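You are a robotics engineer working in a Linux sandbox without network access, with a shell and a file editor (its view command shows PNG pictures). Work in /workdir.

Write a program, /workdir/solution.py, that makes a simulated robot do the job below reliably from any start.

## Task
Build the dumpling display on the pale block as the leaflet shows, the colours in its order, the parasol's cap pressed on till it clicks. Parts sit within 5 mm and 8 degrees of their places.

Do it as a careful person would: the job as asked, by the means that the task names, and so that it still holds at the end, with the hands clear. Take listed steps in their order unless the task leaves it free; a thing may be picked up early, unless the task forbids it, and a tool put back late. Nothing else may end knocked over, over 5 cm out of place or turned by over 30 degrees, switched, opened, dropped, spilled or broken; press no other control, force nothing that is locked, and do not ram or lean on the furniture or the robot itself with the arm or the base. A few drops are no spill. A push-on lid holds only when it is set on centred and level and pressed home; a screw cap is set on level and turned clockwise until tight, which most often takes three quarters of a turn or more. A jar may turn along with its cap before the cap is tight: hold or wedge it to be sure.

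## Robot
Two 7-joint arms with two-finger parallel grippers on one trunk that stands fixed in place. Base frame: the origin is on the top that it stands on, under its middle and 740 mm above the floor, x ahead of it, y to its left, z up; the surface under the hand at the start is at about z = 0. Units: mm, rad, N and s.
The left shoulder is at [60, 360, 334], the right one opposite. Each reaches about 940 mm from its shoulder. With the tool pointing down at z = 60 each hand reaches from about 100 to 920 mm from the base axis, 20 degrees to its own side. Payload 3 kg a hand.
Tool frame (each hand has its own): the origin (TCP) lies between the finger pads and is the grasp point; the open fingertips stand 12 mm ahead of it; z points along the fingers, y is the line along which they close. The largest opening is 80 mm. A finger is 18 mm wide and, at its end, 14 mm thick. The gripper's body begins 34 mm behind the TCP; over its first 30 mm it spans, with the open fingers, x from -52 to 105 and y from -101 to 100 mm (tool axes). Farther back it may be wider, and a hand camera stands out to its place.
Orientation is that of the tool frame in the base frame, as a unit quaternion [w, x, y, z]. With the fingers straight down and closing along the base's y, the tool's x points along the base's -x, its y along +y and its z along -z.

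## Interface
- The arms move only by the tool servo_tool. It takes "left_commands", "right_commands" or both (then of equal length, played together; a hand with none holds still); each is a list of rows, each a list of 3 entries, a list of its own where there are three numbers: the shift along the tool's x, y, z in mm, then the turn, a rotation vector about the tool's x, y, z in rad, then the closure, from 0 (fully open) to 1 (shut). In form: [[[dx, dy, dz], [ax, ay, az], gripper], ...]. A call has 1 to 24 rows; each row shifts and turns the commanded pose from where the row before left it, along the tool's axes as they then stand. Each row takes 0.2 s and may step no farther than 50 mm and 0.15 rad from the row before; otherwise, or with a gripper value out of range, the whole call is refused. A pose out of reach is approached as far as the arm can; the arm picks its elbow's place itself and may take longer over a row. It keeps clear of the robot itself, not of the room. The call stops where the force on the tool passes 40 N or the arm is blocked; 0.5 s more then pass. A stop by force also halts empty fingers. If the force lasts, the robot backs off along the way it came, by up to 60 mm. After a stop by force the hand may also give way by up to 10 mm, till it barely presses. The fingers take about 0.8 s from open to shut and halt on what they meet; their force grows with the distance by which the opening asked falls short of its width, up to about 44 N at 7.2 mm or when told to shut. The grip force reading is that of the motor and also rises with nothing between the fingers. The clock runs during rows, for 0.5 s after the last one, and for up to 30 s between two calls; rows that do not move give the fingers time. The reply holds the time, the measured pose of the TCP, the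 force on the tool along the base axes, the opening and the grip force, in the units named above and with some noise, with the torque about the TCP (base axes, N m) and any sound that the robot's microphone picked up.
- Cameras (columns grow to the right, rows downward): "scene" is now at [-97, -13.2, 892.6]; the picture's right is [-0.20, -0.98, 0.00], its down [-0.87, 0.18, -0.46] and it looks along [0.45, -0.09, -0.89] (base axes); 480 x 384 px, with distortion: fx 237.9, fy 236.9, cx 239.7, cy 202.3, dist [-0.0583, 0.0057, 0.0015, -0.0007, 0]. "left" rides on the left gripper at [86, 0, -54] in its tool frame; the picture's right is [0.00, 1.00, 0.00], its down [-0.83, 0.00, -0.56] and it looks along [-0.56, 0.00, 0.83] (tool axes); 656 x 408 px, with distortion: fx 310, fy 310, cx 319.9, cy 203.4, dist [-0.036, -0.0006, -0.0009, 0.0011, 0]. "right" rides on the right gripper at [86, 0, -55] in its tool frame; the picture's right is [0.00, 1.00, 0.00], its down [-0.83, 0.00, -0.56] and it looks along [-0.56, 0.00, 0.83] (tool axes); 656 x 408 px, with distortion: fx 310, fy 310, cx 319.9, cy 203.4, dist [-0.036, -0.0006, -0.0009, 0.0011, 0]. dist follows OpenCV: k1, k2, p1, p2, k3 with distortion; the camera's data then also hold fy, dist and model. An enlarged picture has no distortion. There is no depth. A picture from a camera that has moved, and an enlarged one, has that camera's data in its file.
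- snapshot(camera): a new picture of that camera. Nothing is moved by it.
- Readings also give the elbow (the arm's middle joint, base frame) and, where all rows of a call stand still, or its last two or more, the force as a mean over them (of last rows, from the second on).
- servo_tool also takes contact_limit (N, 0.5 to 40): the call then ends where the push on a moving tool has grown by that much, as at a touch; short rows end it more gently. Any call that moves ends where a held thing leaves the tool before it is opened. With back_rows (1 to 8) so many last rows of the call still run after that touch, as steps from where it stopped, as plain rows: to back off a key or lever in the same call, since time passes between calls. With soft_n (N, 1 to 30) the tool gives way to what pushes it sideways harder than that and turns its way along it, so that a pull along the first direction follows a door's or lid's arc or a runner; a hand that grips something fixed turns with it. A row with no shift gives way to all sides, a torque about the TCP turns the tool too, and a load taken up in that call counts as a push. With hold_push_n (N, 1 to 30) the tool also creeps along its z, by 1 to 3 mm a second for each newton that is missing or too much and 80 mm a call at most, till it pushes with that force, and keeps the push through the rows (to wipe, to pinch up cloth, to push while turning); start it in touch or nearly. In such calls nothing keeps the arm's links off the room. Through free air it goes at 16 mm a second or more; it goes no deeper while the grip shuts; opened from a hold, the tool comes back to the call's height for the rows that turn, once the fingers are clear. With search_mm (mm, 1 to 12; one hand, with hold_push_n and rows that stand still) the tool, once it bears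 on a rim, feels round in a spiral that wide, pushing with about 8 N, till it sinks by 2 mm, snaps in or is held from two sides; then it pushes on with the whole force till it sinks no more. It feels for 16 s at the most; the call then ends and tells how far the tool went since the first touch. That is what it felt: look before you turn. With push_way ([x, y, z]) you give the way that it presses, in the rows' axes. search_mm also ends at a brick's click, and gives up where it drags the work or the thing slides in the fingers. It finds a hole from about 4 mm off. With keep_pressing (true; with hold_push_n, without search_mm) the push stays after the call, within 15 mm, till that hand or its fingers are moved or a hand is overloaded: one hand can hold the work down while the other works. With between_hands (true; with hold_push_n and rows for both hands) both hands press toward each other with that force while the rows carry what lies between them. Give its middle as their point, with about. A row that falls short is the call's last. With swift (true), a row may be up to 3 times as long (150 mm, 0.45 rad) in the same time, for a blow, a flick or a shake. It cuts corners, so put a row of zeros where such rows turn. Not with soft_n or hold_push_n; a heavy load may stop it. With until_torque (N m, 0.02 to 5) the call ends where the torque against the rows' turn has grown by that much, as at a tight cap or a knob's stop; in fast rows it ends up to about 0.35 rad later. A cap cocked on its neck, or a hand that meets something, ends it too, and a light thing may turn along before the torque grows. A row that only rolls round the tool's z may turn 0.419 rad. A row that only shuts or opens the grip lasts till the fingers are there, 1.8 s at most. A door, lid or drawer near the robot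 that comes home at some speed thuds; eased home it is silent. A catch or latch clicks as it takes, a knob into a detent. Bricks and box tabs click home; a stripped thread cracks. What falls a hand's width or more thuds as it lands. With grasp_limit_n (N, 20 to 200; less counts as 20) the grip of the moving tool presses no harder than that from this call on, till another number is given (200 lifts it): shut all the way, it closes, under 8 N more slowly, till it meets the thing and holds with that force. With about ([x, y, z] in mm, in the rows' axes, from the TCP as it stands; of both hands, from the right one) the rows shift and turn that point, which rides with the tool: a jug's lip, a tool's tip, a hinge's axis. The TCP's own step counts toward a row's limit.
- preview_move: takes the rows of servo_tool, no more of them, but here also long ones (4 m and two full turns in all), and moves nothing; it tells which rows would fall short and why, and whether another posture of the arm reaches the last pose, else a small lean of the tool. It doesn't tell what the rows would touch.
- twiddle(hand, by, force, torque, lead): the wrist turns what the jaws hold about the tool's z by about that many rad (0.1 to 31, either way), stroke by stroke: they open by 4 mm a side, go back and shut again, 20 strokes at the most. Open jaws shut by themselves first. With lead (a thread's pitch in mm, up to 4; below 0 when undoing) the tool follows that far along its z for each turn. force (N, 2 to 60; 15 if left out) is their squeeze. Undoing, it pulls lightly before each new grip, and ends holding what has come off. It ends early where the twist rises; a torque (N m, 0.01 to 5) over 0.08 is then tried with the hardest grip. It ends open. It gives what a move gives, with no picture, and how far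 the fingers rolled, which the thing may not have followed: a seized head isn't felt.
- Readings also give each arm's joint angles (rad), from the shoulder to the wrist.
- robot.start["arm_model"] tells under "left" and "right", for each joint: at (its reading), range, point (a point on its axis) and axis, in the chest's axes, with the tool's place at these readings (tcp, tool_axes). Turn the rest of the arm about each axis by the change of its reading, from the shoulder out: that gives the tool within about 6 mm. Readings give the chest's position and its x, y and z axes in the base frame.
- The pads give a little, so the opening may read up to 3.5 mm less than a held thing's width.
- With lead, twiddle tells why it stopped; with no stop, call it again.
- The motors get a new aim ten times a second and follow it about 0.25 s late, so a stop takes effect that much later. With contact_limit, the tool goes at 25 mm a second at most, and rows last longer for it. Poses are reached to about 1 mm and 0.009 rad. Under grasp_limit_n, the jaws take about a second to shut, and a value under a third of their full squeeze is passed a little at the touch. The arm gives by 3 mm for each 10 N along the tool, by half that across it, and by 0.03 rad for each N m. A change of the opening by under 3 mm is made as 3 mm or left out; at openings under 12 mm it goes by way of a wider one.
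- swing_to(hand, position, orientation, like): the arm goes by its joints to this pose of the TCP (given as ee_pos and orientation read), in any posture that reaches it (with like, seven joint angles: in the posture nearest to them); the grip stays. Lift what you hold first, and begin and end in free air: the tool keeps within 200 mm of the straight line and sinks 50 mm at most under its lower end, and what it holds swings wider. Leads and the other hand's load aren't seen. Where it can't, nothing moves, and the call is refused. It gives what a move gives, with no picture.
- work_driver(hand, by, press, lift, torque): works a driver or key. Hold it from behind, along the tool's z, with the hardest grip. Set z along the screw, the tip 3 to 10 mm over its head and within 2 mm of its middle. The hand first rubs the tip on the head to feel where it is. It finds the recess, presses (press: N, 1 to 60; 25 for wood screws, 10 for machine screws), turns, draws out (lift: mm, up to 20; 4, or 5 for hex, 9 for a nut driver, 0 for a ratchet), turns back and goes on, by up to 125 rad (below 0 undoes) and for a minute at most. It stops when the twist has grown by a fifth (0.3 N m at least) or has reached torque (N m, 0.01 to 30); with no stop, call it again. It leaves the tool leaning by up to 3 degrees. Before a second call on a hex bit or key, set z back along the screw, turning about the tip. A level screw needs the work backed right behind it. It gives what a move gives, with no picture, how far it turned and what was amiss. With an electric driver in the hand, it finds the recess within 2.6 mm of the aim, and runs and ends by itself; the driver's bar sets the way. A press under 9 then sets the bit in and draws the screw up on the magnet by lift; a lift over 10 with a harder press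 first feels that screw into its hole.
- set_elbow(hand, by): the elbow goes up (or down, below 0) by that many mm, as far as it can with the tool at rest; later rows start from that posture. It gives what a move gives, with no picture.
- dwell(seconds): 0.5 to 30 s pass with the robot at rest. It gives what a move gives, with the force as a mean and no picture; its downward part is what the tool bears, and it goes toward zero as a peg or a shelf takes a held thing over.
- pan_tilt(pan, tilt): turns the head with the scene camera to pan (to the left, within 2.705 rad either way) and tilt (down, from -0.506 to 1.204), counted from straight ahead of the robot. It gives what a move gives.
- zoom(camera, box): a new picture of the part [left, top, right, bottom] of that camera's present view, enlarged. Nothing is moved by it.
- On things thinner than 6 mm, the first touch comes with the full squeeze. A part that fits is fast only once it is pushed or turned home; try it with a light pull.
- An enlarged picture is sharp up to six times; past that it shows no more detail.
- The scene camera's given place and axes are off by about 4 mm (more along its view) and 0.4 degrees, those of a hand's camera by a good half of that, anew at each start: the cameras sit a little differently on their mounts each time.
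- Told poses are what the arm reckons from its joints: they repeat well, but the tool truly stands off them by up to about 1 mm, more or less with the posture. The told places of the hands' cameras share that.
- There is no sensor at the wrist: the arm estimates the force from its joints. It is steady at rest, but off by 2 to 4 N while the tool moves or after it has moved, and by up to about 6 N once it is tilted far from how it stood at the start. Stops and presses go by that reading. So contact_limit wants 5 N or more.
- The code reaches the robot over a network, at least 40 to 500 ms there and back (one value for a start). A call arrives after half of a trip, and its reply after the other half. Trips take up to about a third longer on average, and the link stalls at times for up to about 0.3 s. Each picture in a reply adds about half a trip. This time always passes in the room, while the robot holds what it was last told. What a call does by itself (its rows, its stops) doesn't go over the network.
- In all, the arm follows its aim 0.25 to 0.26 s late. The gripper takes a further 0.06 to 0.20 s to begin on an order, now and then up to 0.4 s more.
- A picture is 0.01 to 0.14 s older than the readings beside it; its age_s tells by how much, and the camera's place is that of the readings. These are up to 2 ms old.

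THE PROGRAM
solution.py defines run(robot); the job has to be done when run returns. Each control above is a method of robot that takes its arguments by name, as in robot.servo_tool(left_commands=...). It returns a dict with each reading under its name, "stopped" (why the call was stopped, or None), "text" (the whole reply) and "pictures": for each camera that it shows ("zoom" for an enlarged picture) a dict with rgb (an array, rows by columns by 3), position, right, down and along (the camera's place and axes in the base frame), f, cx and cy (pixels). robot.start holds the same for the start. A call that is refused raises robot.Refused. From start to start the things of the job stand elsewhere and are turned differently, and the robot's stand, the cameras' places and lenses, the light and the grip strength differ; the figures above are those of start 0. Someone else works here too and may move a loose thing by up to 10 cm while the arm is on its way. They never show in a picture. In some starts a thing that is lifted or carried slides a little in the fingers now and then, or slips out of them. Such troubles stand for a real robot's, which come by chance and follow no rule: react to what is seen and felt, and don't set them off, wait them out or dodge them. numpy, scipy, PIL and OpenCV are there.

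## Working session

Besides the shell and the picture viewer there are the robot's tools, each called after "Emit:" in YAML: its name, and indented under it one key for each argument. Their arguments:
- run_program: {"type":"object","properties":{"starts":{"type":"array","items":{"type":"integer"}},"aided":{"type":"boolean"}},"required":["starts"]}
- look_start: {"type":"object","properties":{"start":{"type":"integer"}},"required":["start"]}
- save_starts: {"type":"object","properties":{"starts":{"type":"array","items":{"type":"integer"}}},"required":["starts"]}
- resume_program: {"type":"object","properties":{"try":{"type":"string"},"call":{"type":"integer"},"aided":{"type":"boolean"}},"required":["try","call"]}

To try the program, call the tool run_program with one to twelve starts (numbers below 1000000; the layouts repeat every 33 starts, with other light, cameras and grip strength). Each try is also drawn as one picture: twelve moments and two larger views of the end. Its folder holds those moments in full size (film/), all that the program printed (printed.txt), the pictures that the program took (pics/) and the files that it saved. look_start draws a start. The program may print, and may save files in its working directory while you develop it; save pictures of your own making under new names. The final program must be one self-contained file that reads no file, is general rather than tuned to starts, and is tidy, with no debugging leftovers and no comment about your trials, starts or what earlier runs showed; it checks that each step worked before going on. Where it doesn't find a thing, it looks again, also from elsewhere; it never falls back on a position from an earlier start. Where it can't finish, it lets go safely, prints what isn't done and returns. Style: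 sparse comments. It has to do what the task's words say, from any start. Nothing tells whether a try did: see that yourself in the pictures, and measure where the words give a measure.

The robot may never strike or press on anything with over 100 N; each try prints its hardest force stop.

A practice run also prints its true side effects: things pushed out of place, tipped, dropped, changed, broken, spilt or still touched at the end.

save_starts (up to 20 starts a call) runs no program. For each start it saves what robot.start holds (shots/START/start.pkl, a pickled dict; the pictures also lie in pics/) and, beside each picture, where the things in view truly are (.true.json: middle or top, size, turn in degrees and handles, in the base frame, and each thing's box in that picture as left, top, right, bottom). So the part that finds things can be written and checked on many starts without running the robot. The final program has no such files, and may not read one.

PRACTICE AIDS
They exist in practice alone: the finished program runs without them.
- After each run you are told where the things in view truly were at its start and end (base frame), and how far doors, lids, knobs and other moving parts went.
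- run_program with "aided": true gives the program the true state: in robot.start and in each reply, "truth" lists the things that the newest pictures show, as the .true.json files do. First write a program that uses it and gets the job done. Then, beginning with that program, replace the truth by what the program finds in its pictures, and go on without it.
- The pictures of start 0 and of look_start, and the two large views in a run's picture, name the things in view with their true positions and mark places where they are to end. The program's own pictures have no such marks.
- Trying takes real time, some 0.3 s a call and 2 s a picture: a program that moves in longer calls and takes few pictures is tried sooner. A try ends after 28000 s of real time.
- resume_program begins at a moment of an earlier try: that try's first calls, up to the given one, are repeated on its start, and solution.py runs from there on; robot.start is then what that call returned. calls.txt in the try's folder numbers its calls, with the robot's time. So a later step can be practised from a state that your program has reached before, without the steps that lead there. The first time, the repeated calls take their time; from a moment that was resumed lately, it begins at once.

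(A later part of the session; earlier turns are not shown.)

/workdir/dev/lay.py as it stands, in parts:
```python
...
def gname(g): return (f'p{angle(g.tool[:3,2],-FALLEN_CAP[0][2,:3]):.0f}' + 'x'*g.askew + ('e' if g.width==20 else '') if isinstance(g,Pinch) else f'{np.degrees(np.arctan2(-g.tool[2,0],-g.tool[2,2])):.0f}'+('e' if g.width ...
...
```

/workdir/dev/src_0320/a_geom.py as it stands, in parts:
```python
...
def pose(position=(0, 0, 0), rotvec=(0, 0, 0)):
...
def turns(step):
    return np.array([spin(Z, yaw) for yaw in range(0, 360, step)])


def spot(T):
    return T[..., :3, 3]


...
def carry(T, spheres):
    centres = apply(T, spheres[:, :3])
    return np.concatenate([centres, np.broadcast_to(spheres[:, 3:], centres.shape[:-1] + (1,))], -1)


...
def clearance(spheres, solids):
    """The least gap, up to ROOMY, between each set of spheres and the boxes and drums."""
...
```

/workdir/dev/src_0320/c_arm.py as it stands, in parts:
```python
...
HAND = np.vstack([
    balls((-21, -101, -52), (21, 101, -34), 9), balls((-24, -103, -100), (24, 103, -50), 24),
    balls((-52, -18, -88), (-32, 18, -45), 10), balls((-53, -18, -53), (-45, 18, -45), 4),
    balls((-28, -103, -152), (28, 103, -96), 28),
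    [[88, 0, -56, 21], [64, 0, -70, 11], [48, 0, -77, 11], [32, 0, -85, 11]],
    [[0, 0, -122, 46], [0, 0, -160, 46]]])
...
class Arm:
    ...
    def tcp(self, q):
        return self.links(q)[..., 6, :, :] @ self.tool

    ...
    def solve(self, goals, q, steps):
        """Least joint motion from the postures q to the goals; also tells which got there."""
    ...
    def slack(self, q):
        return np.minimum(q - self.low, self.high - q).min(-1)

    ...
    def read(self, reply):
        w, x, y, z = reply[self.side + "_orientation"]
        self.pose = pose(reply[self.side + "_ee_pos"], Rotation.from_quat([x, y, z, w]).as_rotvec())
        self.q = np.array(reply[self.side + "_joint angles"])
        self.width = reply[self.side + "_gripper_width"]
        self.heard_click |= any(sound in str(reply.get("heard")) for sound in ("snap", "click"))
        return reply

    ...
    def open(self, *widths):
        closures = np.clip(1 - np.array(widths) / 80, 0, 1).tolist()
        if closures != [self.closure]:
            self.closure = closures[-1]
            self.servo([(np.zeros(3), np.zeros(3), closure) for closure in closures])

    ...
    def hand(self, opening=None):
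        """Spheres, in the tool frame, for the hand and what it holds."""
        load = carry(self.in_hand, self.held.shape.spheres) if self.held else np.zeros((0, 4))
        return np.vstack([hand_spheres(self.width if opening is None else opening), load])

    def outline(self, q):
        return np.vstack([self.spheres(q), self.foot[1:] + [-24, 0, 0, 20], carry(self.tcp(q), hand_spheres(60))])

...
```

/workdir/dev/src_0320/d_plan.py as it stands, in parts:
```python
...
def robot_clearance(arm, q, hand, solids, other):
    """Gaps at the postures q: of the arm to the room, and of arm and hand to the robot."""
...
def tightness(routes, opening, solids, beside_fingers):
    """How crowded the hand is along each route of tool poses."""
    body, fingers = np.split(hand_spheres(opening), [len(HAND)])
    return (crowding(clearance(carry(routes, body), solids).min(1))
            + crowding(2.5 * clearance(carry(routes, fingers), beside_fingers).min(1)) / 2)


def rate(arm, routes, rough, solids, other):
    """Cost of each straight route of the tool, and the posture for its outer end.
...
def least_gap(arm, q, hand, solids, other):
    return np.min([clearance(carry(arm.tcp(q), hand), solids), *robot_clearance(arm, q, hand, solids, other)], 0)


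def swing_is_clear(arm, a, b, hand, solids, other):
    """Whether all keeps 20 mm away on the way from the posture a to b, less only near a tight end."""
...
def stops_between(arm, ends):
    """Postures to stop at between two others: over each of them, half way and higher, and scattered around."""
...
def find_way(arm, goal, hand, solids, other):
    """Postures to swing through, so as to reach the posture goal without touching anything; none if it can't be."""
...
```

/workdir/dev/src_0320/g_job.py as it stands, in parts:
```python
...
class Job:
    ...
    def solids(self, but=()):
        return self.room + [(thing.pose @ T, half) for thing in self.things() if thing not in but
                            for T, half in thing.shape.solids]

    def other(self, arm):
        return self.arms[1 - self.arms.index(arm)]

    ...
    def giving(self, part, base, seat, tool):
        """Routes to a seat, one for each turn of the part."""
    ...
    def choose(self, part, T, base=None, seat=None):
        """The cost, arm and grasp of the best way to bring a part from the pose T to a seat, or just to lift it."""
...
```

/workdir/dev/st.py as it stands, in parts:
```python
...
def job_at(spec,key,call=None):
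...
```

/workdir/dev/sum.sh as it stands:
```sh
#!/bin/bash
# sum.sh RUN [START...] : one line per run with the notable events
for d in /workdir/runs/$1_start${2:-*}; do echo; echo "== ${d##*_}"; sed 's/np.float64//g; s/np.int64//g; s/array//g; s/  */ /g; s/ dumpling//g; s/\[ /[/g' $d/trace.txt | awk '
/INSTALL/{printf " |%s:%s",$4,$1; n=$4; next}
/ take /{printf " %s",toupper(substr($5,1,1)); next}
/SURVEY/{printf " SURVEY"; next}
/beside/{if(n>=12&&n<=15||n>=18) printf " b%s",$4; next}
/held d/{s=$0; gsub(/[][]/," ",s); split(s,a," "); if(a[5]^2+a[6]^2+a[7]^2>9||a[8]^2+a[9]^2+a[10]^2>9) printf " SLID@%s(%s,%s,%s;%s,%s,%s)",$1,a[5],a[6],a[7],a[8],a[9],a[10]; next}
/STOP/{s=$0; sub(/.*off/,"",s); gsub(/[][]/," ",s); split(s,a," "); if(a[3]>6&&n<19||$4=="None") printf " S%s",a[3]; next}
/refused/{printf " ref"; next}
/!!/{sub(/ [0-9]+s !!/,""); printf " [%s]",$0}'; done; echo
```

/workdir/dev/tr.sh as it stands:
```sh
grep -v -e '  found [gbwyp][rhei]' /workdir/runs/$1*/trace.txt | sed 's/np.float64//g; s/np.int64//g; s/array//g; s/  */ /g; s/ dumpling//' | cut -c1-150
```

```bash
cd /workdir; dev/sum.sh 037; dev/tr.sh 037_start49 | sed -n '/INSTALL 19/,$p' | head -60
```

```text
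== start13
 SURVEY |0:45 R |1:61 R |2:78 R |3:94 R |4:109 R |5:126 L |6:142 L |7:157 L |8:172 L |9:186 L |10:201 L |11:217 L |12:232 L b0.7 |13:249 L b2.0 |14:266 L b0.9 |15:282 L b1.0 |16:298 R |17:317 R |18:334 R SLID@344(-2.3,0.3,2.9;-0.3,0.1,0.) b0.8 |19:351 L b1.2
== start25
 SURVEY |0:48 R |1:65 R |2:79 R |3:97 R SLID@106(-0.1,-0.5,0.6;0.4,-0.3,4.3) |4:115 L SLID@125(0.5,-0.6,1.5;4.6,0.4,-1.6) |5:131 L |6:146 R |7:163 R |8:178 L |9:195 R |10:211 L |11:226 L |12:241 L b3.3 |13:261 L b2.4 |14:278 L b0.4 |15:295 L b1.7 |16:312 R |17:328 R |18:343 R b1.0 R b291.7 |19:377 R b1.1
== start26
 SURVEY |0:46 R |1:63 R |2:79 R |3:94 R |4:111 L |5:128 L |6:143 L |7:158 R |8:176 L |9:191 L |10:206 L |11:221 L |12:236 L b2.6 |13:254 R b1.4 |14:272 L b2.8 |15:290 L b4.0 L b0.8 |16:316 R |17:333 R |18:350 R b1.0 |19:369 R [375 grip the fingers did not get the cap] R [379 grip the fingers did not get the cap] R SLID@390(-0.4,0.4,0.6;0.,4.2,-0.5) b203.4 R b1.2
== start44
 SURVEY |0:50 L |1:67 L |2:84 L |3:101 L |4:119 L |5:135 L |6:150 R |7:170 L |8:186 L |9:201 L |10:215 L |11:230 R |12:246 L b2.9 |13:264 L b2.6 |14:280 L b1.0 |15:297 L b0.8 |16:313 L [320 give no room for the left hand] L [335 give no room for the left hand] SLID@337(2.,-0.8,-3.9;-0.4,5.2,-0.5) [338 give no room for the left hand] SLID@343(-1.9,0.5,2.9;0.2,-3.6,0.2) L SLID@358(-1.9,-1.,3.5;-0.,-1.6,-0.4) L [373 give no room for the left hand] SLID@375(4.3,0.7,2.8;-0.5,5.4,0.5) SLID@378(8.7,2.4,-1.;-1.,2.9,0.) S22.9 SLID@384(8.9,0.5,-2.;-0.5,3.3,0.4) S27.6 S27.7 SLID@400(3.9,2.,10.;-1.5,2.5,0.9) SLID@404(13.7,1.2,-12.1;-1.1,7.8,-0.2) S28. S25.4 S24.5 S23.6 [439 give the sign does not go in] S8. S8.1 S7.9 S7.7 S7.8 S7.7 S7.6 [486 give the sign does not go in] S7.6 S7.6 S7.8 S7.4 S7.7 S7.7 S7.4 [533 give the sign does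 not go in] S7.4 S7.6 S7.2 S7.2 S7.1 S7.1 S6.9 L [581 grip the sign is not where it was] SURVEY SURVEY SURVEY SURVEY
== start49
 SURVEY |0:51 R |1:67 R |2:83 R |3:100 R |4:118 R |5:134 L |6:151 L |7:166 L SLID@175(-0.6,0.1,0.2;1.8,-2.4,1.2) |8:181 L |9:196 L |10:210 L |11:225 L |12:240 L b0.9 |13:257 L b2.2 |14:273 L b0.6 |15:290 L b0.5 |16:307 R |17:324 R |18:341 R b1.4 |19:358 R [364 grip the fingers did not get the cap] R [368 grip the fingers did not get the cap] R [372 grip the fingers did not get the cap] R [376 grip the fingers did not get the cap] R [380 grip the fingers did not get the cap] R [384 grip the fingers did not get the cap] R [388 grip the fingers did not get the cap] R [392 grip the fingers did not get the cap]
== start51
 SURVEY |0:45 R |1:62 R |2:77 R SLID@86(-0.5,0.5,-1.3;-0.9,-0.3,3.3) |3:95 R S21.6 S21.9 S22.2 |4:138 L |5:156 L |6:171 R |7:188 L |8:203 L |9:218 L [221 grip the yellow is not where it was] SURVEY L |10:252 L |11:267 L |12:283 L b2.9 |13:299 L b0.5 |14:316 L b0.7 |15:333 L b0.5 |16:350 R |17:367 R |18:382 R b1.1 R b227.4 |19:416 R b0.4
358 571s INSTALL 19 cap
358 571s take cap right [ -0. 9.6 15.7 106.7 106.7 -34.7] at [ 108.7 -445.1 8. ]
362 577s fit cap 0.77 d [-0.2 -0.6 -0. ] [-0. -0. 0.2]
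362 577s fit cap 0.38 d [-1.7 0.1 -0. ] [ 0. -0. 0.2]
362 577s fit cap 0.77 d [-0.2 -0.6 -0. ] [-0. -0. 0.2]
363 580s slide 9 off [ 3.4 -1.7 2.6] F [2.1, -2.3, 1.3] w 28.3 
364 582s !! grip the fingers did not get the cap
364 582s take cap right [ -0. 9.6 15.7 106.7 106.7 -34.7] at [ 108.6 -445.7 8. ]
366 584s fit cap 0.79 d [-0.1 0.2 -0.1] [0. 0. 0.]
366 584s fit cap 0.37 d [-1.8 0.9 -0.1] [ 0. 0. -0.1]
366 584s fit cap 0.79 d [-0.1 0.2 -0.1] [0. 0. 0.]
367 588s slide 9 off [ 5.1 -2.4 3.7] F [2.5, -2.1, 1.3] w 28.3 
368 588s !! grip the fingers did not get the cap
368 588s take cap right [ -0. 8.6 15.4 104.1 104.1 -37.9] at [ 108.4 -445.5 7.9]
370 592s fit cap 0.78 d [ 0.1 -0.1 -0. ] [0. 0. 0.]
370 592s fit cap 0.39 d [ 0.1 -0. -0.1] [ 0. -0. 0.4]
370 592s fit cap 0.78 d [ 0.1 -0.1 -0. ] [0. 0. 0.]
371 595s slide 9 off [12. -3.9 10.5] F [0.9, -2.4, 1.2] w 28.3 
372 596s !! grip the fingers did not get the cap
372 596s take cap right [ -0. 9.6 15.7 106.7 106.7 -34.7] at [ 108.5 -445.6 7.9]
374 598s fit cap 0.78 d [-0.3 0.1 0. ] [ 0. -0. -0.1]
374 598s fit cap 0.39 d [-0.2 0.1 -0. ] [-0. -0. 0.1]
374 598s fit cap 0.78 d [-0.3 0.1 0. ] [ 0. -0. -0.1]
375 601s slide 9 off [ 5.3 -2.4 4.9] F [1.2, -2.6, 1.0] w 28.3 
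376 602s !! grip the fingers did not get the cap
376 602s take cap right [ -0. 8.6 15.4 104.1 104.1 -37.9] at [ 108.2 -445.4 7.9]
378 604s fit cap 0.80 d [ 0.3 -0. -0. ] [0. 0. 0.1]
378 604s fit cap 0.40 d [ 0.3 0. -0. ] [0. 0. 0.1]
378 604s fit cap 0.80 d [ 0.3 -0. -0. ] [0. 0. 0.1]
379 607s slide 9 off [11.9 -4. 11.1] F [3.0, -2.0, 0.8] w 28.3 
380 608s !! grip the fingers did not get the cap
380 608s take cap right [ -0. 9.6 15.7 106.7 106.7 -34.7] at [ 108.5 -445.4 7.9]
382 610s fit cap 0.77 d [ 0. 0. -0.] [ 0. 0. -0.1]
382 610s fit cap 0.35 d [-0.1 0. -0.1] [ 0. 0. -0.1]
382 610s fit cap 0.77 d [ 0. 0. -0.] [ 0. 0. -0.1]
383 614s slide 9 off [ 5.1 -1.8 3.4] F [2.3, -1.0, 1.2] w 28.3 
384 615s !! grip the fingers did not get the cap
384 615s take cap right [ -0. 8.6 15.4 104.1 104.1 -37.9] at [ 108.5 -445.4 7.8]
386 617s fit cap 0.77 d [-0.2 0.2 -0. ] [ 0. 0. -0.]
386 617s fit cap 0.38 d [-1.5 0.6 -0. ] [ 0. 0. -0.1]
386 617s fit cap 0.77 d [-0.2 0.2 -0. ] [ 0. 0. -0.]
387 620s slide 9 off [12.8 -4.9 12.2] F [3.0, -1.7, 1.1] w 28.3 
388 621s !! grip the fingers did not get the cap
388 621s take cap right [ -0. 9.6 15.7 106.7 106.7 -34.7] at [ 108.4 -445.3 7.8]
390 623s fit cap 0.81 d [ 0.1 -0.2 0. ] [ 0. 0. -0.1]
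390 623s fit cap 0.36 d [ 0. -0.1 -0.1] [ 0. 0. -0.]
390 623s fit cap 0.81 d [ 0.1 -0.2 0. ] [ 0. 0. -0.1]
391 627s slide 9 off [ 4.8 -1.9 3.4] F [2.2, -2.7, 0.5] w 28.3 
392 628s !! grip the fingers did not get the cap
```

View /workdir/runs/037_start44/film.png

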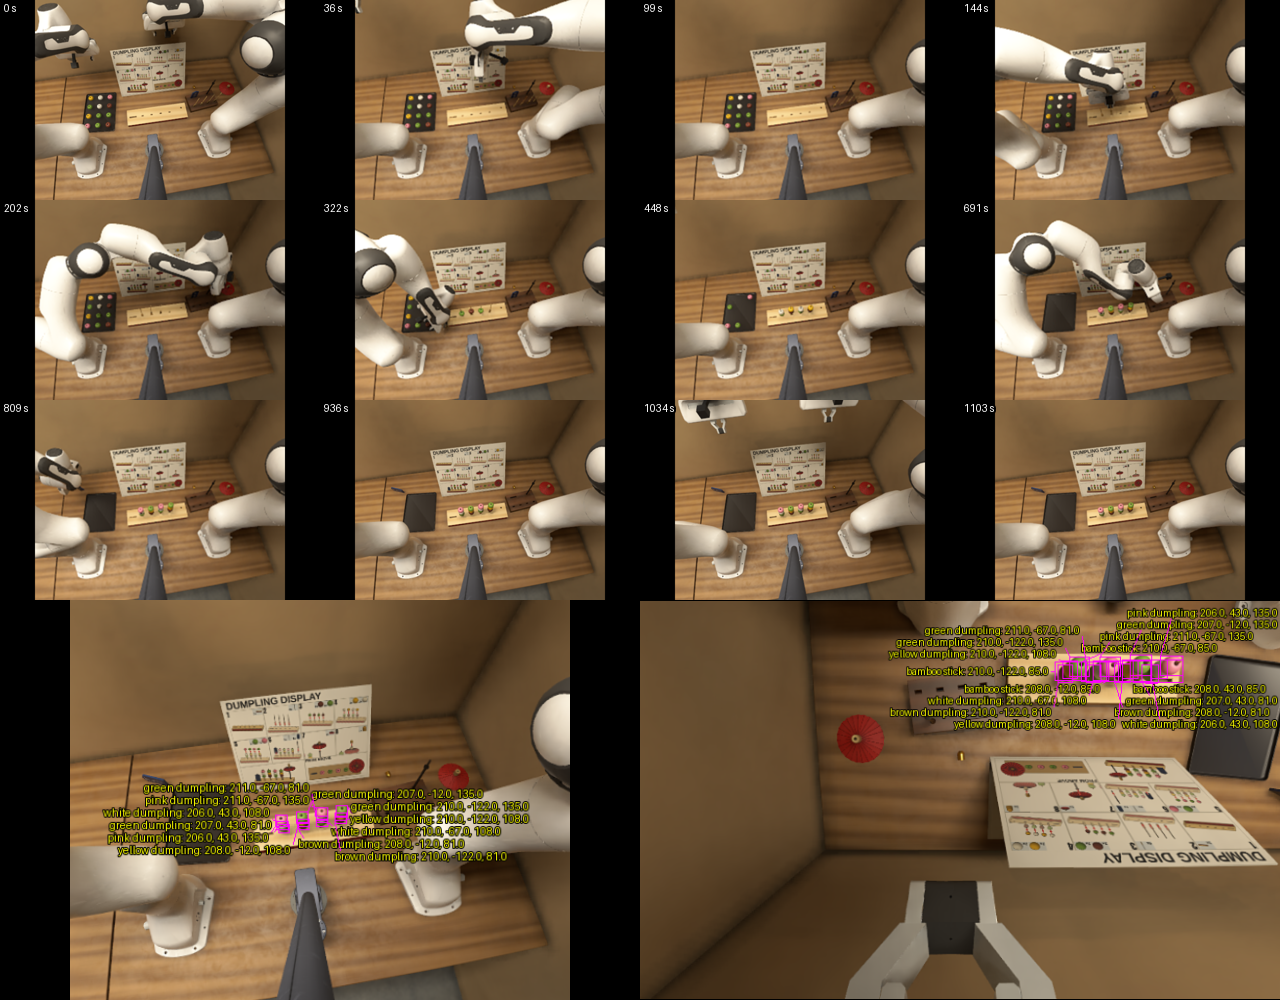

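```bash
cd /workdir; dev/tr.sh 037_start44 | sed -n '/INSTALL 16/,$p' | head -75; cat dev/lay.py dev/why.py
```

```text
313 557s INSTALL 16 sign
313 557s take sign left [ 0. 0. 74. 0. 150. 0.] at [ 287.5 -289.1 17.8]
317 569s fit rack 0.60 d [-0.2 -0.8 -0.2] [ 0. 0. -0.5]
317 569s fit sign 0.68 d [-0.5 0. -0. ] [ 0.3 0.4 -0.1]
318 572s slide 9 off [-0.9 -0.5 0.3] F [-0.8, 0.0, 0.1] w 26.1 
319 574s took w 5.9 inhand [ 37.9 0.6 64.2 0.1 -149.8 0.1]
320 575s give sign block
320 575s !! give no room for the left hand
320 575s give sign rack
322 585s held d [-0.6 -1.2 -0.9] [-0.2 0.1 -0.6]
323 585s fit rack 0.62 d [-0.6 -0.3 -0.2] [0. 0. 0.3]
327 591s settled [ 0.1 0. -0.2]
328 593s slide 8 STOP off [-0.2 0.1 4. ] F [-0.1, -1.0, 2.2] w 5.9 
330 596s take sign left [ 8. 0. 74. 0. 150. 0.] at [ 286.8 -290.4 17.4]
332 599s fit rack 0.62 d [ 0.1 -0.4 -0.1] [0. 0. 0.1]
332 599s fit sign 0.68 d [ 0.3 0.5 -0. ] [ 0.1 0. -0. ]
333 603s slide 9 off [-0.3 0.2 -0.1] F [0.7, -0.3, 0.9] w 26.1 
334 604s took w 5.9 inhand [ 43.5 0.3 60.4 0.3 -150.2 -0.2]
335 606s give sign block
335 606s !! give no room for the left hand
335 606s give sign rack
337 619s held d [ 2. -0.8 -3.9] [-0.4 5.2 -0.5]
338 619s fit rack 0.61 d [ 0.4 0.5 -0. ] [ 0. 0. -0.1]
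338 619s !! give no room for the left hand
341 645s give sign None
343 646s held d [-1.9 0.5 2.9] [ 0.2 -3.6 0.2]
347 650s settled [-0.3 -0. -0.3]
348 652s slide 8 STOP off [-0.2 -0.1 2.6] F [-0.9, 0.7, 1.0] w 5.9 
350 655s take sign left [ -8. 0. 74. 0. 165. 0.] at [470. 460. 1.9]
352 658s fit sign 0.63 d [-1.2 1.3 0. ] [0. 0. 0.6]
353 662s slide 9 off [-0.1 -0.2 0.6] F [-1.0, 0.1, 1.6] w 26.1 
354 663s took w 5.9 inhand [ 11.5 0.4 74. -0.2 -165. 0.1]
355 665s give sign rack
358 672s held d [-1.9 -1. 3.5] [-0. -1.6 -0.4]
359 672s fit rack 0.48 d [-0. 0.1 0.1] [0. 0. 0.]
363 678s settled [-0.6 -0.3 0.5]
364 680s slide 8 STOP off [0.7 0.4 3.3] F [-0.4, 0.1, 1.1] w 5.9 
367 683s fit rack 0.52 d [0.2 0.8 0. ] [ 0. 0. -0.1]
367 683s fit sign 0.72 d [ 0. 1.4 -0.1] [-1. -0. -0.3]
367 683s beside 395.6 base [0. 0.]
367 683s take sign left [ -8. 0. 74. 173.9 -0. 46.6] at [ 287.6 -288.1 17.4]
370 691s fit rack 0.56 d [-0. 0.5 -0.1] [ 0. 0. -0.2]
370 691s fit sign 0.64 d [-0.6 -1. -0. ] [1. 0.1 0.7]
371 695s slide 9 off [-0.3 -0.1 -0.1] F [0.5, -1.0, 2.2] w 26.1 
372 696s took w 5.9 inhand [ -30.5 -0.4 67.8 -173.5 0.6 -47. ]
373 698s give sign block
373 698s !! give no room for the left hand
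373 698s give sign rack
375 719s held d [4.3 0.7 2.8] [-0.5 5.4 0.5]
376 719s fit rack 0.60 d [ 0.3 0.1 -0.1] [0. 0. 0.3]
378 721s held d [ 8.7 2.4 -1. ] [-1. 2.9 0. ]
379 721s fit rack 0.58 d [-0.3 0.1 -0.1] [ 0. 0. -0.3]
380 723s settled [-0.2 -0.1 0.3]
381 724s slide 8 STOP off [-0.6 0.2 22.9] F [0.7, 0.2, 1.9] w 5.9 
384 726s held d [ 8.9 0.5 -2. ] [-0.5 3.3 0.4]
385 726s fit rack 0.58 d [0.3 0.1 0. ] [0. 0. 0.3]
388 731s settled [0. 0.2 4.8]
389 732s slide 8 STOP off [-0. 0.5 27.6] F [0.6, 0.7, 3.0] w 5.9 
392 734s held d [ 0. -0.2 -0.6] [ 0. 0.1 -0.2]
393 734s fit rack 0.56 d [ 0.1 -0. 0. ] [ 0. 0. -0.]
396 738s settled [ 0.1 -0.1 5.1]
397 739s slide 8 STOP off [-1.6 0.6 27.7] F [0.9, -0.1, 1.8] w 5.9 
400 741s held d [ 3.9 2. 10. ] [-1.5 2.5 0.9]
401 741s fit rack 0.55 d [-0.1 0.1 -0. ] [ 0. 0. -0.]
404 745s held d [ 13.7 1.2 -12.1] [-1.1 7.8 -0.2]
405 745s fit rack 0.54 d [ 0. -0. 0.1] [ 0. 0. -0.]
407 747s held d [0. 0.9 0.2] [-0.3 -0.2 -0.2]
408 747s fit rack 0.52 d [-0.2 0.4 -0.1] [ 0. 0. -0.]
411 751s settled [0.1 0.1 8. ]
412 752s slide 8 STOP off [ 0.4 -1.5 28. ] F [-0.8, 0.8, 0.6] w 5.9 
415 754s held d [0. 0. 0.] [-0. 0. 0.]
416 754s fit rack 0.53 d [ 0.2 0.1 -0.1] [ 0. 0. -0.]
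420 759s settled [-0.3 0.2 2.9]
421 761s slide 8 STOP off [-0.7 -0.1 25.4] F [-1.8, 0.5, 1.2] w 5.9 
424 762s held d [0. 0. 0.] [-0. 0. 0.]
import sys; sys.path.insert(0,'/workdir')
from dev.fits import *
import time
LAY=pickle.load(open('/workdir/dev/layouts.pkl','rb'))
def layout(n):
    s0,s,r=LAY[n]; j=Job(Rb(s0)); T=j.fixtures+j.parts
    for t,(b,seat,done) in zip(T,s['things']): t.base,t.seat,t.done=None if b is None else T[b],seat,done
    for a,x in zip(j.arms,s['arms']): a.mount,a.table_tint,a.parked,a.closure=x; a.read(r)
    j.walls=s['walls']; j.room=room(*j.walls)
    return j
def gname(g): return (f'p{angle(g.tool[:3,2],-FALLEN_CAP[0][2,:3]):.0f}' + 'x'*g.askew + ('e' if g.width==20 else '') if isinstance(g,Pinch) else f'{np.degrees(np.arctan2(-g.tool[2,0],-g.tool[2,2])):.0f}'+('e' if g.width==40 else '')) if g else ''
def upto(j,k):
    for p in j.parts[:k]: p.base,p.seat=p.home; p.done=True
import sys; sys.path.insert(0,'/workdir')
from dev.lay import *
def why(j,p,arm,top=6,leg='take',grasps=None):
    solids=j.solids([p]); own=[(p.pose@piece,half) for piece,half in p.shape.solids] if leg=='take' else []; out=[]
    for n,g in enumerate(grasps or p.kind.grasps):
        routes=j.taking(p,p.pose,g) if leg=='take' else j.giving(p,*p.home,g.tool)
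        body,fingers=np.split(hand_spheres(g.opening),[len(HAND)])
        gb=clearance(carry(routes,body),solids+own).min(1); gf=clearance(carry(routes,fingers),solids).min(1)
        best=[]
        for i in np.flatnonzero((gb>-8)&(gf>-4)):
            seeds=arm.seeds(routes[[i],0])[0]
            q,re=arm.solve(np.repeat(routes[[i],0],len(seeds),0),seeds,25); q=q[re]
            if not len(q): continue
            q2,re=arm.solve(np.repeat(routes[[i],-1],len(q),0),q,15)
            tr,tb=np.minimum(robot_clearance(arm,q,HAND,solids,j.other(arm).parked),robot_clearance(arm,q2,HAND,solids,j.other(arm).parked))
            for k in np.flatnonzero(re):
                sl=min(arm.slack(q[k]),arm.slack(q2[k]))
                best.append((min(gb[i],2.5*gf[i],tr[k],tb[k],(sl-.09)*100),gb[i],gf[i],tr[k],tb[k],sl,n,i,q[k],routes[i,0]))
        if best: out.append(max(best,key=lambda x:x[0]))
    for b in sorted(out,key=lambda x:-x[0])[:top]: print(arm.side,'min,body,fing,room,robot,slack,grasp,turn',np.round(b[:8],2),b[8].round(1),'tilt',round(angle(b[9][:3,2],-Z)),spot(b[9]).round())
```

```bash
cd /workdir; cat dev/fits.py dev/st.py; python3 - 37:44 322 337 358 375 378 384 400 404 407 < dev/fits.py
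```

```text
# python3 - RUN[:START] CALL[:k] ... : draws the fits made on these calls
import sys; sys.path.insert(0,'/workdir')
from dev.lib import *
def load(spec):
    run,*st=map(int,spec.split(':'))
    get,V,arms,log=views_of(run,*st)
    states,fits=pickle.load(open(glob.glob(f'/workdir/runs/{run:03d}_start{st[0] if st else "*"}/states.pkl')[0],'rb'))
    s=states[max(states)]
    for a,x in zip(arms.values(),s['arms']): a.mount,a.table_tint=x[:2]
    return get,V,arms,log,states,fits
SH=dict(stick=STICK,sign=SIGN,pole=POLE,canopy=CANOPY,cap=CAP,**FIXTURES)
def tile(ims,w=3,out='/tmp/o.png'):
    ims=ims+[ims[0]*0]*(-len(ims)%w); cv2.imwrite(out,np.vstack([np.hstack(ims[i:i+w]) for i in range(0,len(ims),w)]))
if __name__=='__main__':
    get,V,arms,log,states,fits=load(sys.argv[1]); ims=[]; b0=min(states) if min(states)>100 else 0
    for c in map(int,sys.argv[2:]):
        v=get(c-b0); F=[f for f in fits if f[0]==c]
        if len(F)>4:
            print(c,[(round(f[4],2),f[3][:3,2].round(1).tolist()) for f in F]); F=[max(F,key=lambda f:f[4])]
        im=show(v,[(SH.get(n,DUMPLING),T) for _,n,T0,T,s in F],k=1)
        im=cv2.resize(im,(656,408)); cv2.putText(im,f'{c} '+' '.join(f'{n[:6]} {s:.2f}' for _,n,_,_,s in F),(5,20),0,.6,(255,255,0),2); ims.append(im)
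    tile(ims,2 if len(ims)<=4 else 3)
import sys; sys.path.insert(0,'/workdir')
from dev.fits import *
def job_at(spec,key,call=None):
    run,*st=map(int,spec.split(':'))
    d=glob.glob(f'/workdir/runs/{run:03d}_start{st[0] if st else "*"}')[0]
    s0,log=pickle.load(open(d+'/log.pkl','rb'))[:2]; states,fits=pickle.load(open(d+'/states.pkl','rb'))
    j=Job(Rb(s0)); s=states[key]; T=j.fixtures+j.parts
    for t,(b,seat,done) in zip(T,s['things']): t.base,t.seat,t.done=None if b is None else T[b],seat,done
    for a,x in zip(j.arms,s['arms']): a.mount,a.table_tint,a.parked,a.closure=x
    j.walls,j.room=s['walls'],s['room']
    r=[l[2] for l in log[:call or key] if isinstance(l[2],dict) and 'left_ee_pos' in l[2]][-1]
    for a in j.arms: a.read(r)
    return j
```

View /tmp/o.png

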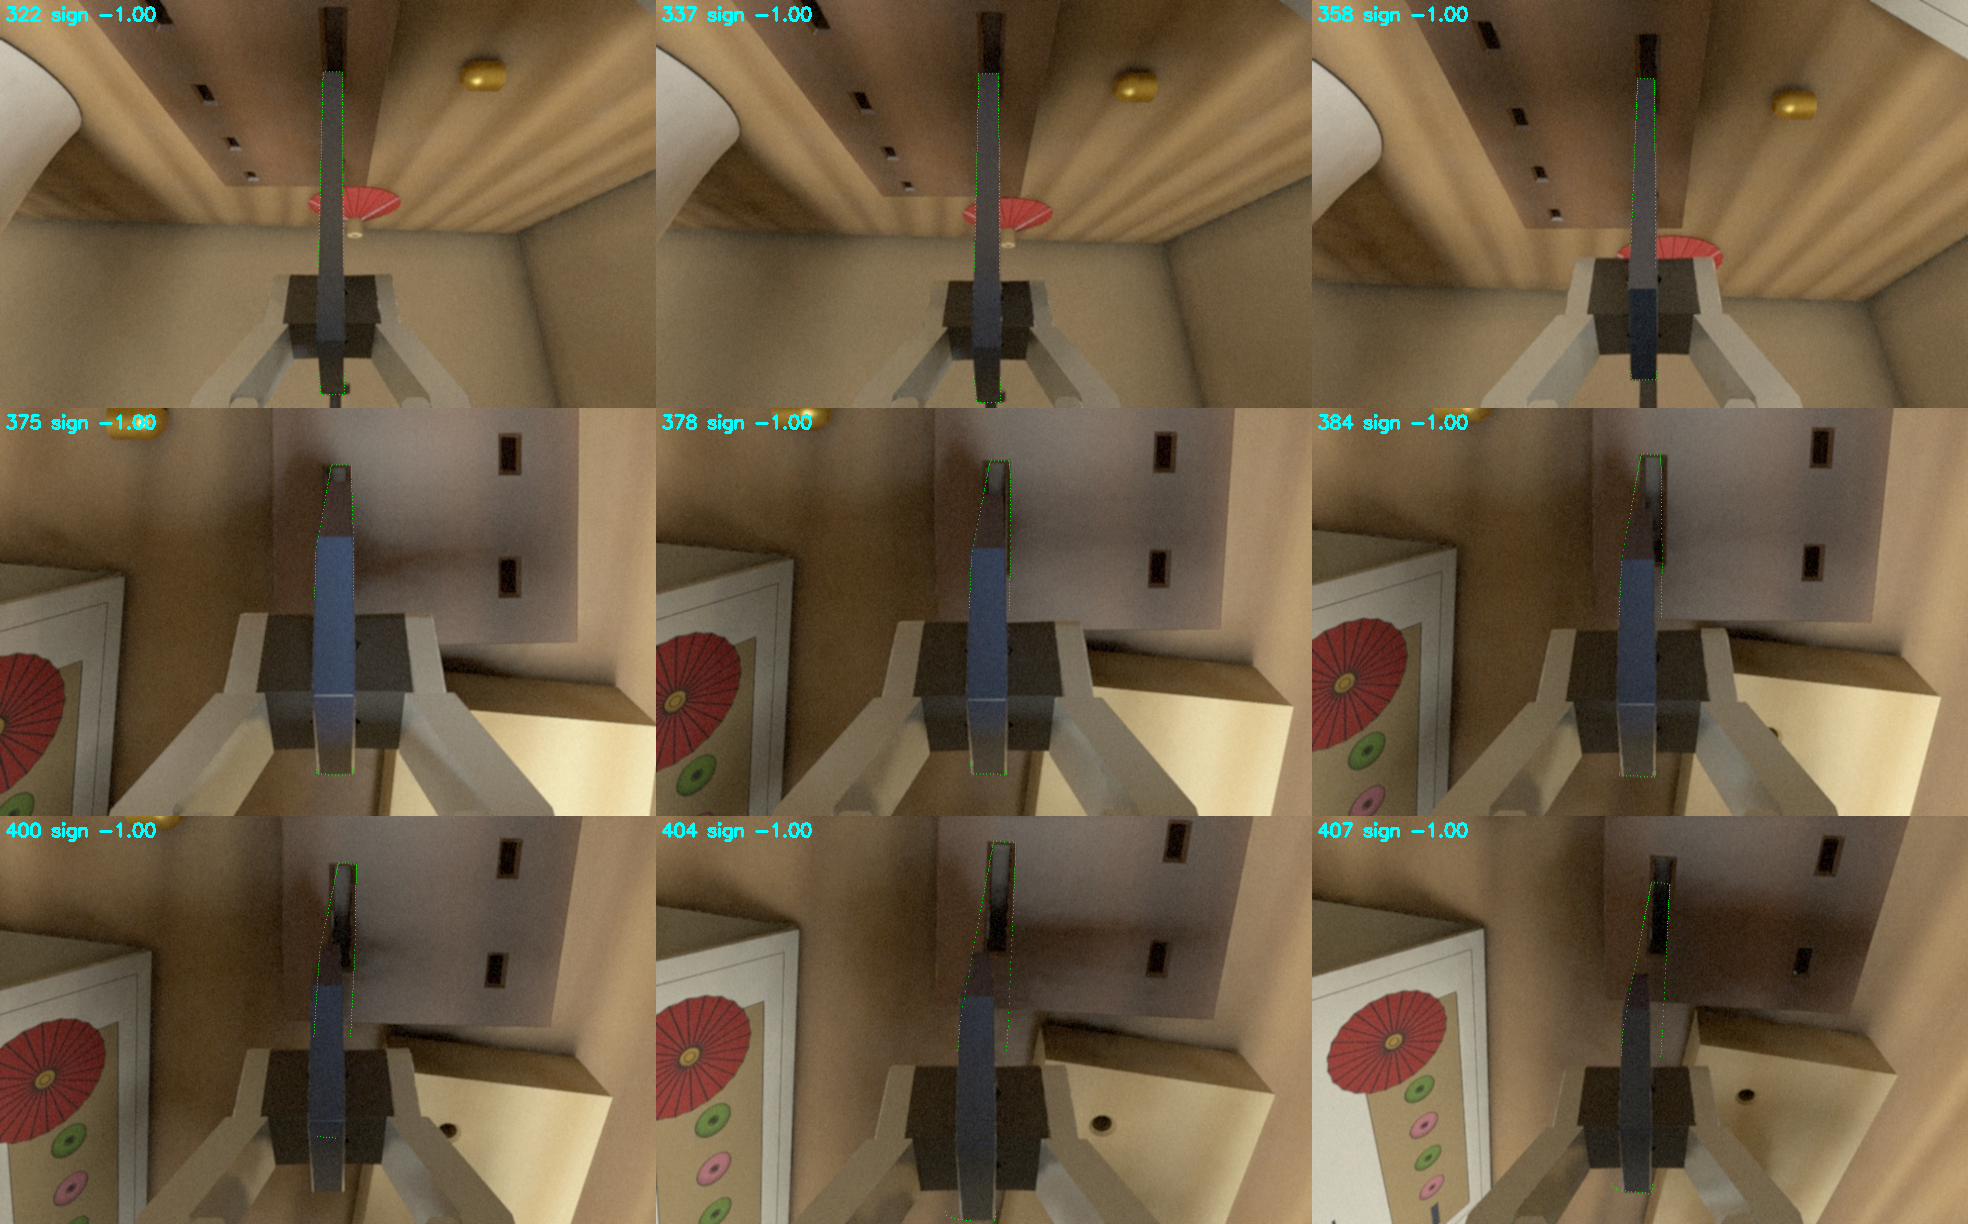

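```bash
cd /workdir; cat > /tmp/t.py <<'E'
import sys; sys.path.insert(0,'/workdir')
from dev.st import *
from dev.lay import gname
import time
j=job_at('37:44',313,320); p=j.parts[16]; arm=j.arms[0]; other=j.arms[1]
c,a,g=j.choose(p,p.pose,*p.home); print(c,a.side,gname(g),spot(g.tool))
arm.held,arm.grasp,arm.in_hand=p,g,pose([37.9,.6,64.2],np.radians([.1,-149.8,.1])); p.base=p.seat=None
routes=j.giving(p,*p.home,inv(arm.in_hand)); solids=j.solids()
rough=tightness(routes,g.opening,solids,solids); print(rough, p.turns.shape)
cost,post=rate(arm,routes,rough,solids,other.outline(other.q)); print(cost,post.round(2), arm.q)
O=other.outline(other.q)
for k in np.flatnonzero(np.isfinite(cost)):
    ends=np.array([arm.q,post[k]]); print('gaps',least_gap(arm,ends,arm.hand(),solids,O), clearance(carry(arm.tcp(ends),arm.hand()),solids), robot_clearance(arm,ends,arm.hand(),solids,O))
    st=stops_between(arm,ends); gp=least_gap(arm,st,arm.hand(),solids,O); print(len(st),np.sort(gp).round())
    print('from start',[i for i in range(len(st)) if swing_is_clear(arm,ends[0],st[i],arm.hand(),solids,O)])
    print('to goal',[i for i in range(len(st)) if swing_is_clear(arm,st[i],ends[1],arm.hand(),solids,O)])
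    print(find_way(arm,post[k],arm.hand(),solids,O))
E
python3 - < /tmp/t.py
```

```text
16.988381433469474 left 30 [ 0.  0. 74.]
[0.01] (1, 4, 4)
[5.6] [[ 1.65 -0.29 -0.5   2.96  2.08  0.09 -2.51]] [ 0.51  0.72  0.68  1.94 -0.94  0.22  0.38]
gaps [30.   19.32] [30.   19.32] (array([30., 30.]), array([52.25, 32.51]))
60 [-58. -51. -42. -37. -28. -25. -21. -14. -13. -12.  -7.   4.   7.   8.  13.  14.  18.  20.  22.  23.  30.  30.  30.  30.  30.  30.  30.  30.  30.  30.  30.  30.  30.
  30.  30.  30.  30.  30.  30.  30.  30.  30.  30.  30.  30.  30.  30.  30.  30.  30.  30.  30.  30.  30.  30.  30.  30.  30.  30.  30.]
from start [0, 1, 2, 3, 4, 5, 6, 7, 8, 9, 10, 11, 12, 13, 14, 16, 17, 18, 19, 20, 21, 23, 25, 26, 29, 31, 32, 35, 53, 56, 59]
to goal [37, 40]
[]
```

```bash
cd /workdir; cat >> /tmp/t.py <<'E'
H=arm.hand()
print(arm.low.round(2),arm.high.round(2))
for i in range(28,len(st)):
    q=np.linspace(st[i],ends[1],30); path=spot(arm.tcp(q))
    print(i,st[i].round(1),path[0].round(),gp[i].round(),least_gap(arm,q,H,solids,O).min().round())
for i in (37,40): print(i,[k for k in range(len(st)) if swing_is_clear(arm,st[k],st[i],H,solids,O)])
E
python3 - < /tmp/t.py | tail -36
```

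```text
[]
[-2.86 -1.73 -2.86  0.1  -2.86  0.   -3.65] [2.86 1.73 2.86 3.04 2.86 3.12 2.08]
28 [ 0.6  0.4  0.9  1.9 -0.2  0.1  0.3] [ 198. -375.  397.] -12.0 -26.0
29 [ 0.9 -0.7 -0.1  2.9  0.5  0.6 -1.1] [284.  43. 323.] 30.0 -3.0
30 [ 0.9 -1.2  0.   2.9  0.4  1.  -0.8] [208. 100. 413.] 30.0 -11.0
31 [ 0.9 -0.6 -0.1  2.6  0.4  0.8 -1. ] [320.  15. 413.] 30.0 -4.0
32 [ 1.6 -0.6 -0.6  2.9  0.7  0.3 -1.4] [272.  -6. 301.] 30.0 -2.0
33 [ 1.  -0.8  0.   2.9  0.2  0.7 -0.6] [230.  52. 321.] 30.0 -12.0
34 [ 0.8 -0.8  0.3  2.7  0.4  1.1 -0.7] [182.  38. 352.] -25.0 -25.0
35 [ 1.1 -0.6 -0.3  2.6  0.6  0.9 -1.1] [290.  23. 362.] 30.0 -7.0
36 [ 0.8 -0.8  0.4  2.9  0.6  0.8 -0.9] [186.  23. 320.] -21.0 -21.0
37 [ 0.6 -0.5  0.6  2.6  0.6  0.7 -0.9] [217. -62. 320.] -51.0 -51.0
38 [ 0.7 -1.2  0.2  2.7  0.4  1.4 -0.8] [154. 107. 450.] 30.0 -11.0
39 [ 0.7 -0.9  0.4  2.6  0.5  1.2 -0.8] [186.  23. 450.] -13.0 -13.0
40 [ 0.5 -0.6  0.5  2.4  0.5  1.1 -0.8] [217. -62. 450.] -37.0 -37.0
41 [ 0.7 -1.1  0.2  2.3  0.4  1.6 -0.8] [154. 107. 580.] 30.0 -11.0
42 [ 0.6 -0.8  0.3  2.2  0.4  1.5 -0.8] [186.  23. 580.] -7.0 -9.0
43 [ 0.5 -0.6  0.5  2.   0.5  1.4 -0.7] [217. -62. 580.] -28.0 -28.0
44 [ 1.  -0.8  0.1  2.9  0.3  0.7 -0.8] [218.  36. 320.] 18.0 -12.0
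45 [ 1.1 -0.4 -0.   2.7  0.2  0.6 -0.7] [257. -45. 320.] 8.0 -5.0
46 [ 1.  -1.2  0.   2.8  0.2  1.3 -0.7] [178. 117. 450.] 30.0 -12.0
47 [ 1.1 -0.9 -0.   2.6  0.1  1.1 -0.6] [218.  36. 450.] 30.0 -11.0
48 [ 1.2 -0.6 -0.1  2.4  0.1  0.9 -0.6] [257. -45. 450.] 20.0 -7.0
49 [ 1.1 -1.  -0.   2.3  0.1  1.5 -0.6] [178. 117. 580.] 30.0 -10.0
50 [ 1.1 -0.8 -0.1  2.2  0.1  1.3 -0.6] [218.  36. 580.] 30.0 -8.0
51 [ 1.3 -0.5 -0.1  2.1  0.   1.3 -0.6] [257. -45. 580.] 22.0 -7.0
52 [ 1.  -0.8  0.   2.9  0.4  0.6 -0.9] [248.  53. 320.] 30.0 -7.0
53 [ 1.1 -0.4 -0.1  2.7  0.4  0.5 -0.9] [295. -24. 320.] 30.0 -0.0
54 [ 0.8 -1.3  0.   2.8  0.3  1.2 -0.9] [201. 130. 450.] 30.0 -12.0
55 [ 0.9 -0.9  0.   2.7  0.3  1.  -0.8] [248.  53. 450.] 30.0 -10.0
56 [ 1.  -0.6  0.   2.5  0.3  0.9 -0.8] [295. -24. 450.] 30.0 -5.0
57 [ 0.8 -1.1  0.   2.4  0.3  1.4 -0.8] [201. 130. 580.] 30.0 -8.0
58 [ 0.9 -0.8  0.   2.3  0.3  1.3 -0.8] [248.  53. 580.] 30.0 -6.0
59 [ 0.9 -0.6  0.   2.1  0.2  1.2 -0.8] [295. -24. 580.] 30.0 -5.0
37 [37]
40 [40]
```

```bash
cd /workdir; cat > /tmp/t2.py <<'E'
exec(open('/tmp/t.py').read().split("cost,post=")[0])
O=other.outline(other.q); H=arm.hand()
rng=np.random.default_rng(0)
seeds=np.vstack([arm.seeds(routes[[0],0])[0], rng.uniform(arm.low,arm.high,(200,7))])
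q,re=arm.solve(np.repeat(routes[[0],0],len(seeds),0),seeds,30)
for i in np.flatnonzero(re):
    if arm.slack(q[i])>.03 and least_gap(arm,q[[i]],H[:len(HAND)],solids,O)[0]>0 and q[i,3]>.8: print(i,q[i].round(1),arm.slack(q[i]).round(2),np.round(robot_clearance(arm,q[[i]],HAND,solids,O)).ravel())
E
python3 - < /tmp/t2.py | head -40
```

```text
16.988381433469474 left 30 [ 0.  0. 74.]
[0.01] (1, 4, 4)
0 [ 1.3 -0.1 -0.2  2.9  2.3  0.3 -2.7] 0.12 [30. 60.]
1 [ 2.2 -0.1 -1.2  2.9  2.4  0.2 -2.9] 0.16 [30. 22.]
4 [ 0.5 -0.1  0.7  2.9  2.2  0.3 -2.6] 0.1 [30.  5.]
5 [ 0.5 -0.1  0.6  2.9  2.2  0.3 -2.6] 0.1 [30.  9.]
6 [ 1.6 -0.1 -0.5  2.9  2.3  0.3 -2.7] 0.13 [30. 45.]
7 [ 2.2 -0.1 -1.1  2.9  2.4  0.2 -2.9] 0.15 [30. 22.]
9 [ 1.7 -0.1 -0.6  2.9  2.3  0.3 -2.7] 0.13 [30. 39.]
10 [ 2.1 -0.1 -1.   2.9  2.3  0.2 -2.8] 0.15 [30. 24.]
17 [ 2.  -0.1 -1.   2.9  2.3  0.2 -2.8] 0.14 [30. 25.]
22 [ 2.4 -0.6 -1.9  2.8 -2.6  0.1  1.4] 0.1 [30. 21.]
23 [-1.   0.9  1.2  2.9 -2.2  0.4  0.6] 0.09 [30.  0.]
29 [ 2.2 -0.1 -1.1  2.9  2.4  0.2 -2.9] 0.15 [30. 22.]
30 [ 1.  -0.1  0.2  2.9  2.3  0.3 -2.7] 0.11 [30. 42.]
47 [ 1.5 -0.1 -0.4  2.9  2.3  0.3 -2.7] 0.12 [30. 49.]
62 [ 2.2 -0.1 -1.2  2.9  2.4  0.2 -2.9] 0.15 [30. 22.]
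67 [-1.   0.1  2.   2.9  2.4  0.2 -2.9] 0.15 [30. 23.]
78 [ 2.2 -0.7 -1.9  2.9 -2.4  0.2  0.9] 0.15 [30. 22.]
89 [-1.   0.1  2.   2.9  2.4  0.2 -2.9] 0.15 [30. 23.]
95 [-0.9  0.2  1.9  2.9  2.4  0.2 -2.9] 0.16 [30. 21.]
99 [ 0.4 -0.1  0.7  2.9  2.2  0.3 -2.6] 0.1 [30.  2.]
108 [ 2.2 -0.1 -1.1  2.9  2.4  0.2 -2.9] 0.15 [30. 23.]
115 [ 1.1 -0.1  0.1  2.9  2.3  0.3 -2.7] 0.11 [30. 50.]
116 [ 0.8 -0.1  0.3  2.9  2.2  0.3 -2.6] 0.11 [30. 33.]
123 [-0.8  0.6  1.2  2.8 -2.6  0.1  1.4] 0.09 [30. 21.]
135 [-1.   0.9  1.2  2.9 -2.2  0.3  0.7] 0.1 [30.  3.]
137 [ 1.2 -0.1 -0.1  2.9  2.3  0.3 -2.7] 0.12 [30. 60.]
154 [ 1.3 -0.1 -0.2  2.9  2.3  0.3 -2.7] 0.12 [30. 60.]
158 [ 0.5 -0.1  0.6  2.9  2.2  0.3 -2.6] 0.1 [30.  9.]
160 [-1.   0.1  2.   2.9  2.4  0.2 -2.9] 0.15 [30. 23.]
163 [-0.6  0.3  1.5  2.8  2.8  0.1 -3.5] 0.07 [30. 23.]
179 [ 2.2 -0.1 -1.1  2.9  2.4  0.2 -2.9] 0.15 [30. 22.]
181 [-2.3  0.1 -2.8  2.9  2.2  0.3 -2.6] 0.03 [30. 31.]
182 [-2.4  0.1 -2.7  2.9  2.2  0.3 -2.6] 0.11 [30. 25.]
185 [ 2.2 -0.1 -1.1  2.9  2.4  0.2 -2.9] 0.15 [30. 22.]
191 [ 2.2 -0.1 -1.1  2.9  2.4  0.2 -2.9] 0.15 [30. 23.]
```

```bash
cd /workdir; cat > /tmp/t2.py <<'E'
exec(open('/tmp/t.py').read().split("cost,post=")[0])
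import solution as S
O=other.outline(other.q); H=arm.hand()
cost,post=rate(arm,routes,rough,solids,O); goal=post[0]
ends=np.array([arm.q,goal])
def rrt(seed):
    rng=np.random.default_rng(seed); n=0
    trees=[[[q]] for q in ends]; need=12
    floor=spot(arm.tcp(ends))[:,2].min()
    for k in range(400):
        side=k%2; tree,far=trees[side],trees[1-side]
        target=ends[0]+rng.uniform()*(ends[1]-ends[0])+rng.normal(size=(30,7))*.6
        way=min(tree,key=lambda w:norm(w[-1]-target[0]))
        q=way[-1]+(target-way[-1])*np.minimum(1,rng.uniform(.3,1.5)/np.abs(target-way[-1]).max(1,keepdims=True))
        q=q[(arm.slack(q)>.06)&(spot(arm.tcp(q))[:,2]>floor)]
        if len(q): q=q[least_gap(arm,q,H,solids,O)>need]
        if not len(q): continue
        n+=1
        if swing_is_clear(arm,*[way[-1],q[0]][::1-2*side],H,solids,O):
            way=way+[q[0]]; tree.append(way)
            o=min(far,key=lambda w:norm(w[-1]-q[0])); n+=1
            if swing_is_clear(arm,*[q[0],o[-1]][::1-2*side],H,solids,O): return k,n,(way+o[::-1])[::1-2*side]
    return k,n,[]
for s in range(6):
    t=time.time(); k,n,w=rrt(s); print(k,n,len(w),round(time.time()-t,1))
for q in w: print(q.round(1),spot(arm.tcp(q)).round())
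E
python3 - < /tmp/t2.py | head -40
```

```text
16.988381433469474 left 30 [ 0.  0. 74.]
[0.01] (1, 4, 4)
13 18 6 0.6
1 4 4 0.2
8 12 6 0.5
15 22 7 0.8
67 89 6 2.7
29 40 6 1.4
[ 0.5  0.7  0.7  1.9 -0.9  0.2  0.4] [ 287. -291.  147.]
[ 0.6  0.2  0.4  2.  -0.   0.3 -0.7] [ 429. -235.  348.]
[ 0.8  0.1  0.4  2.3  0.4  0.1 -1. ] [ 367. -197.  316.]
[ 0.8 -0.5 -0.2  2.6  0.7  0.1 -1.7] [479.  93. 451.]
[ 1.1 -0.1 -0.2  2.8  0.9  0.2 -1.6] [357.  48. 166.]
[ 1.7 -0.3 -0.5  3.   2.1  0.1 -2.5] [208. 100. 133.]
```

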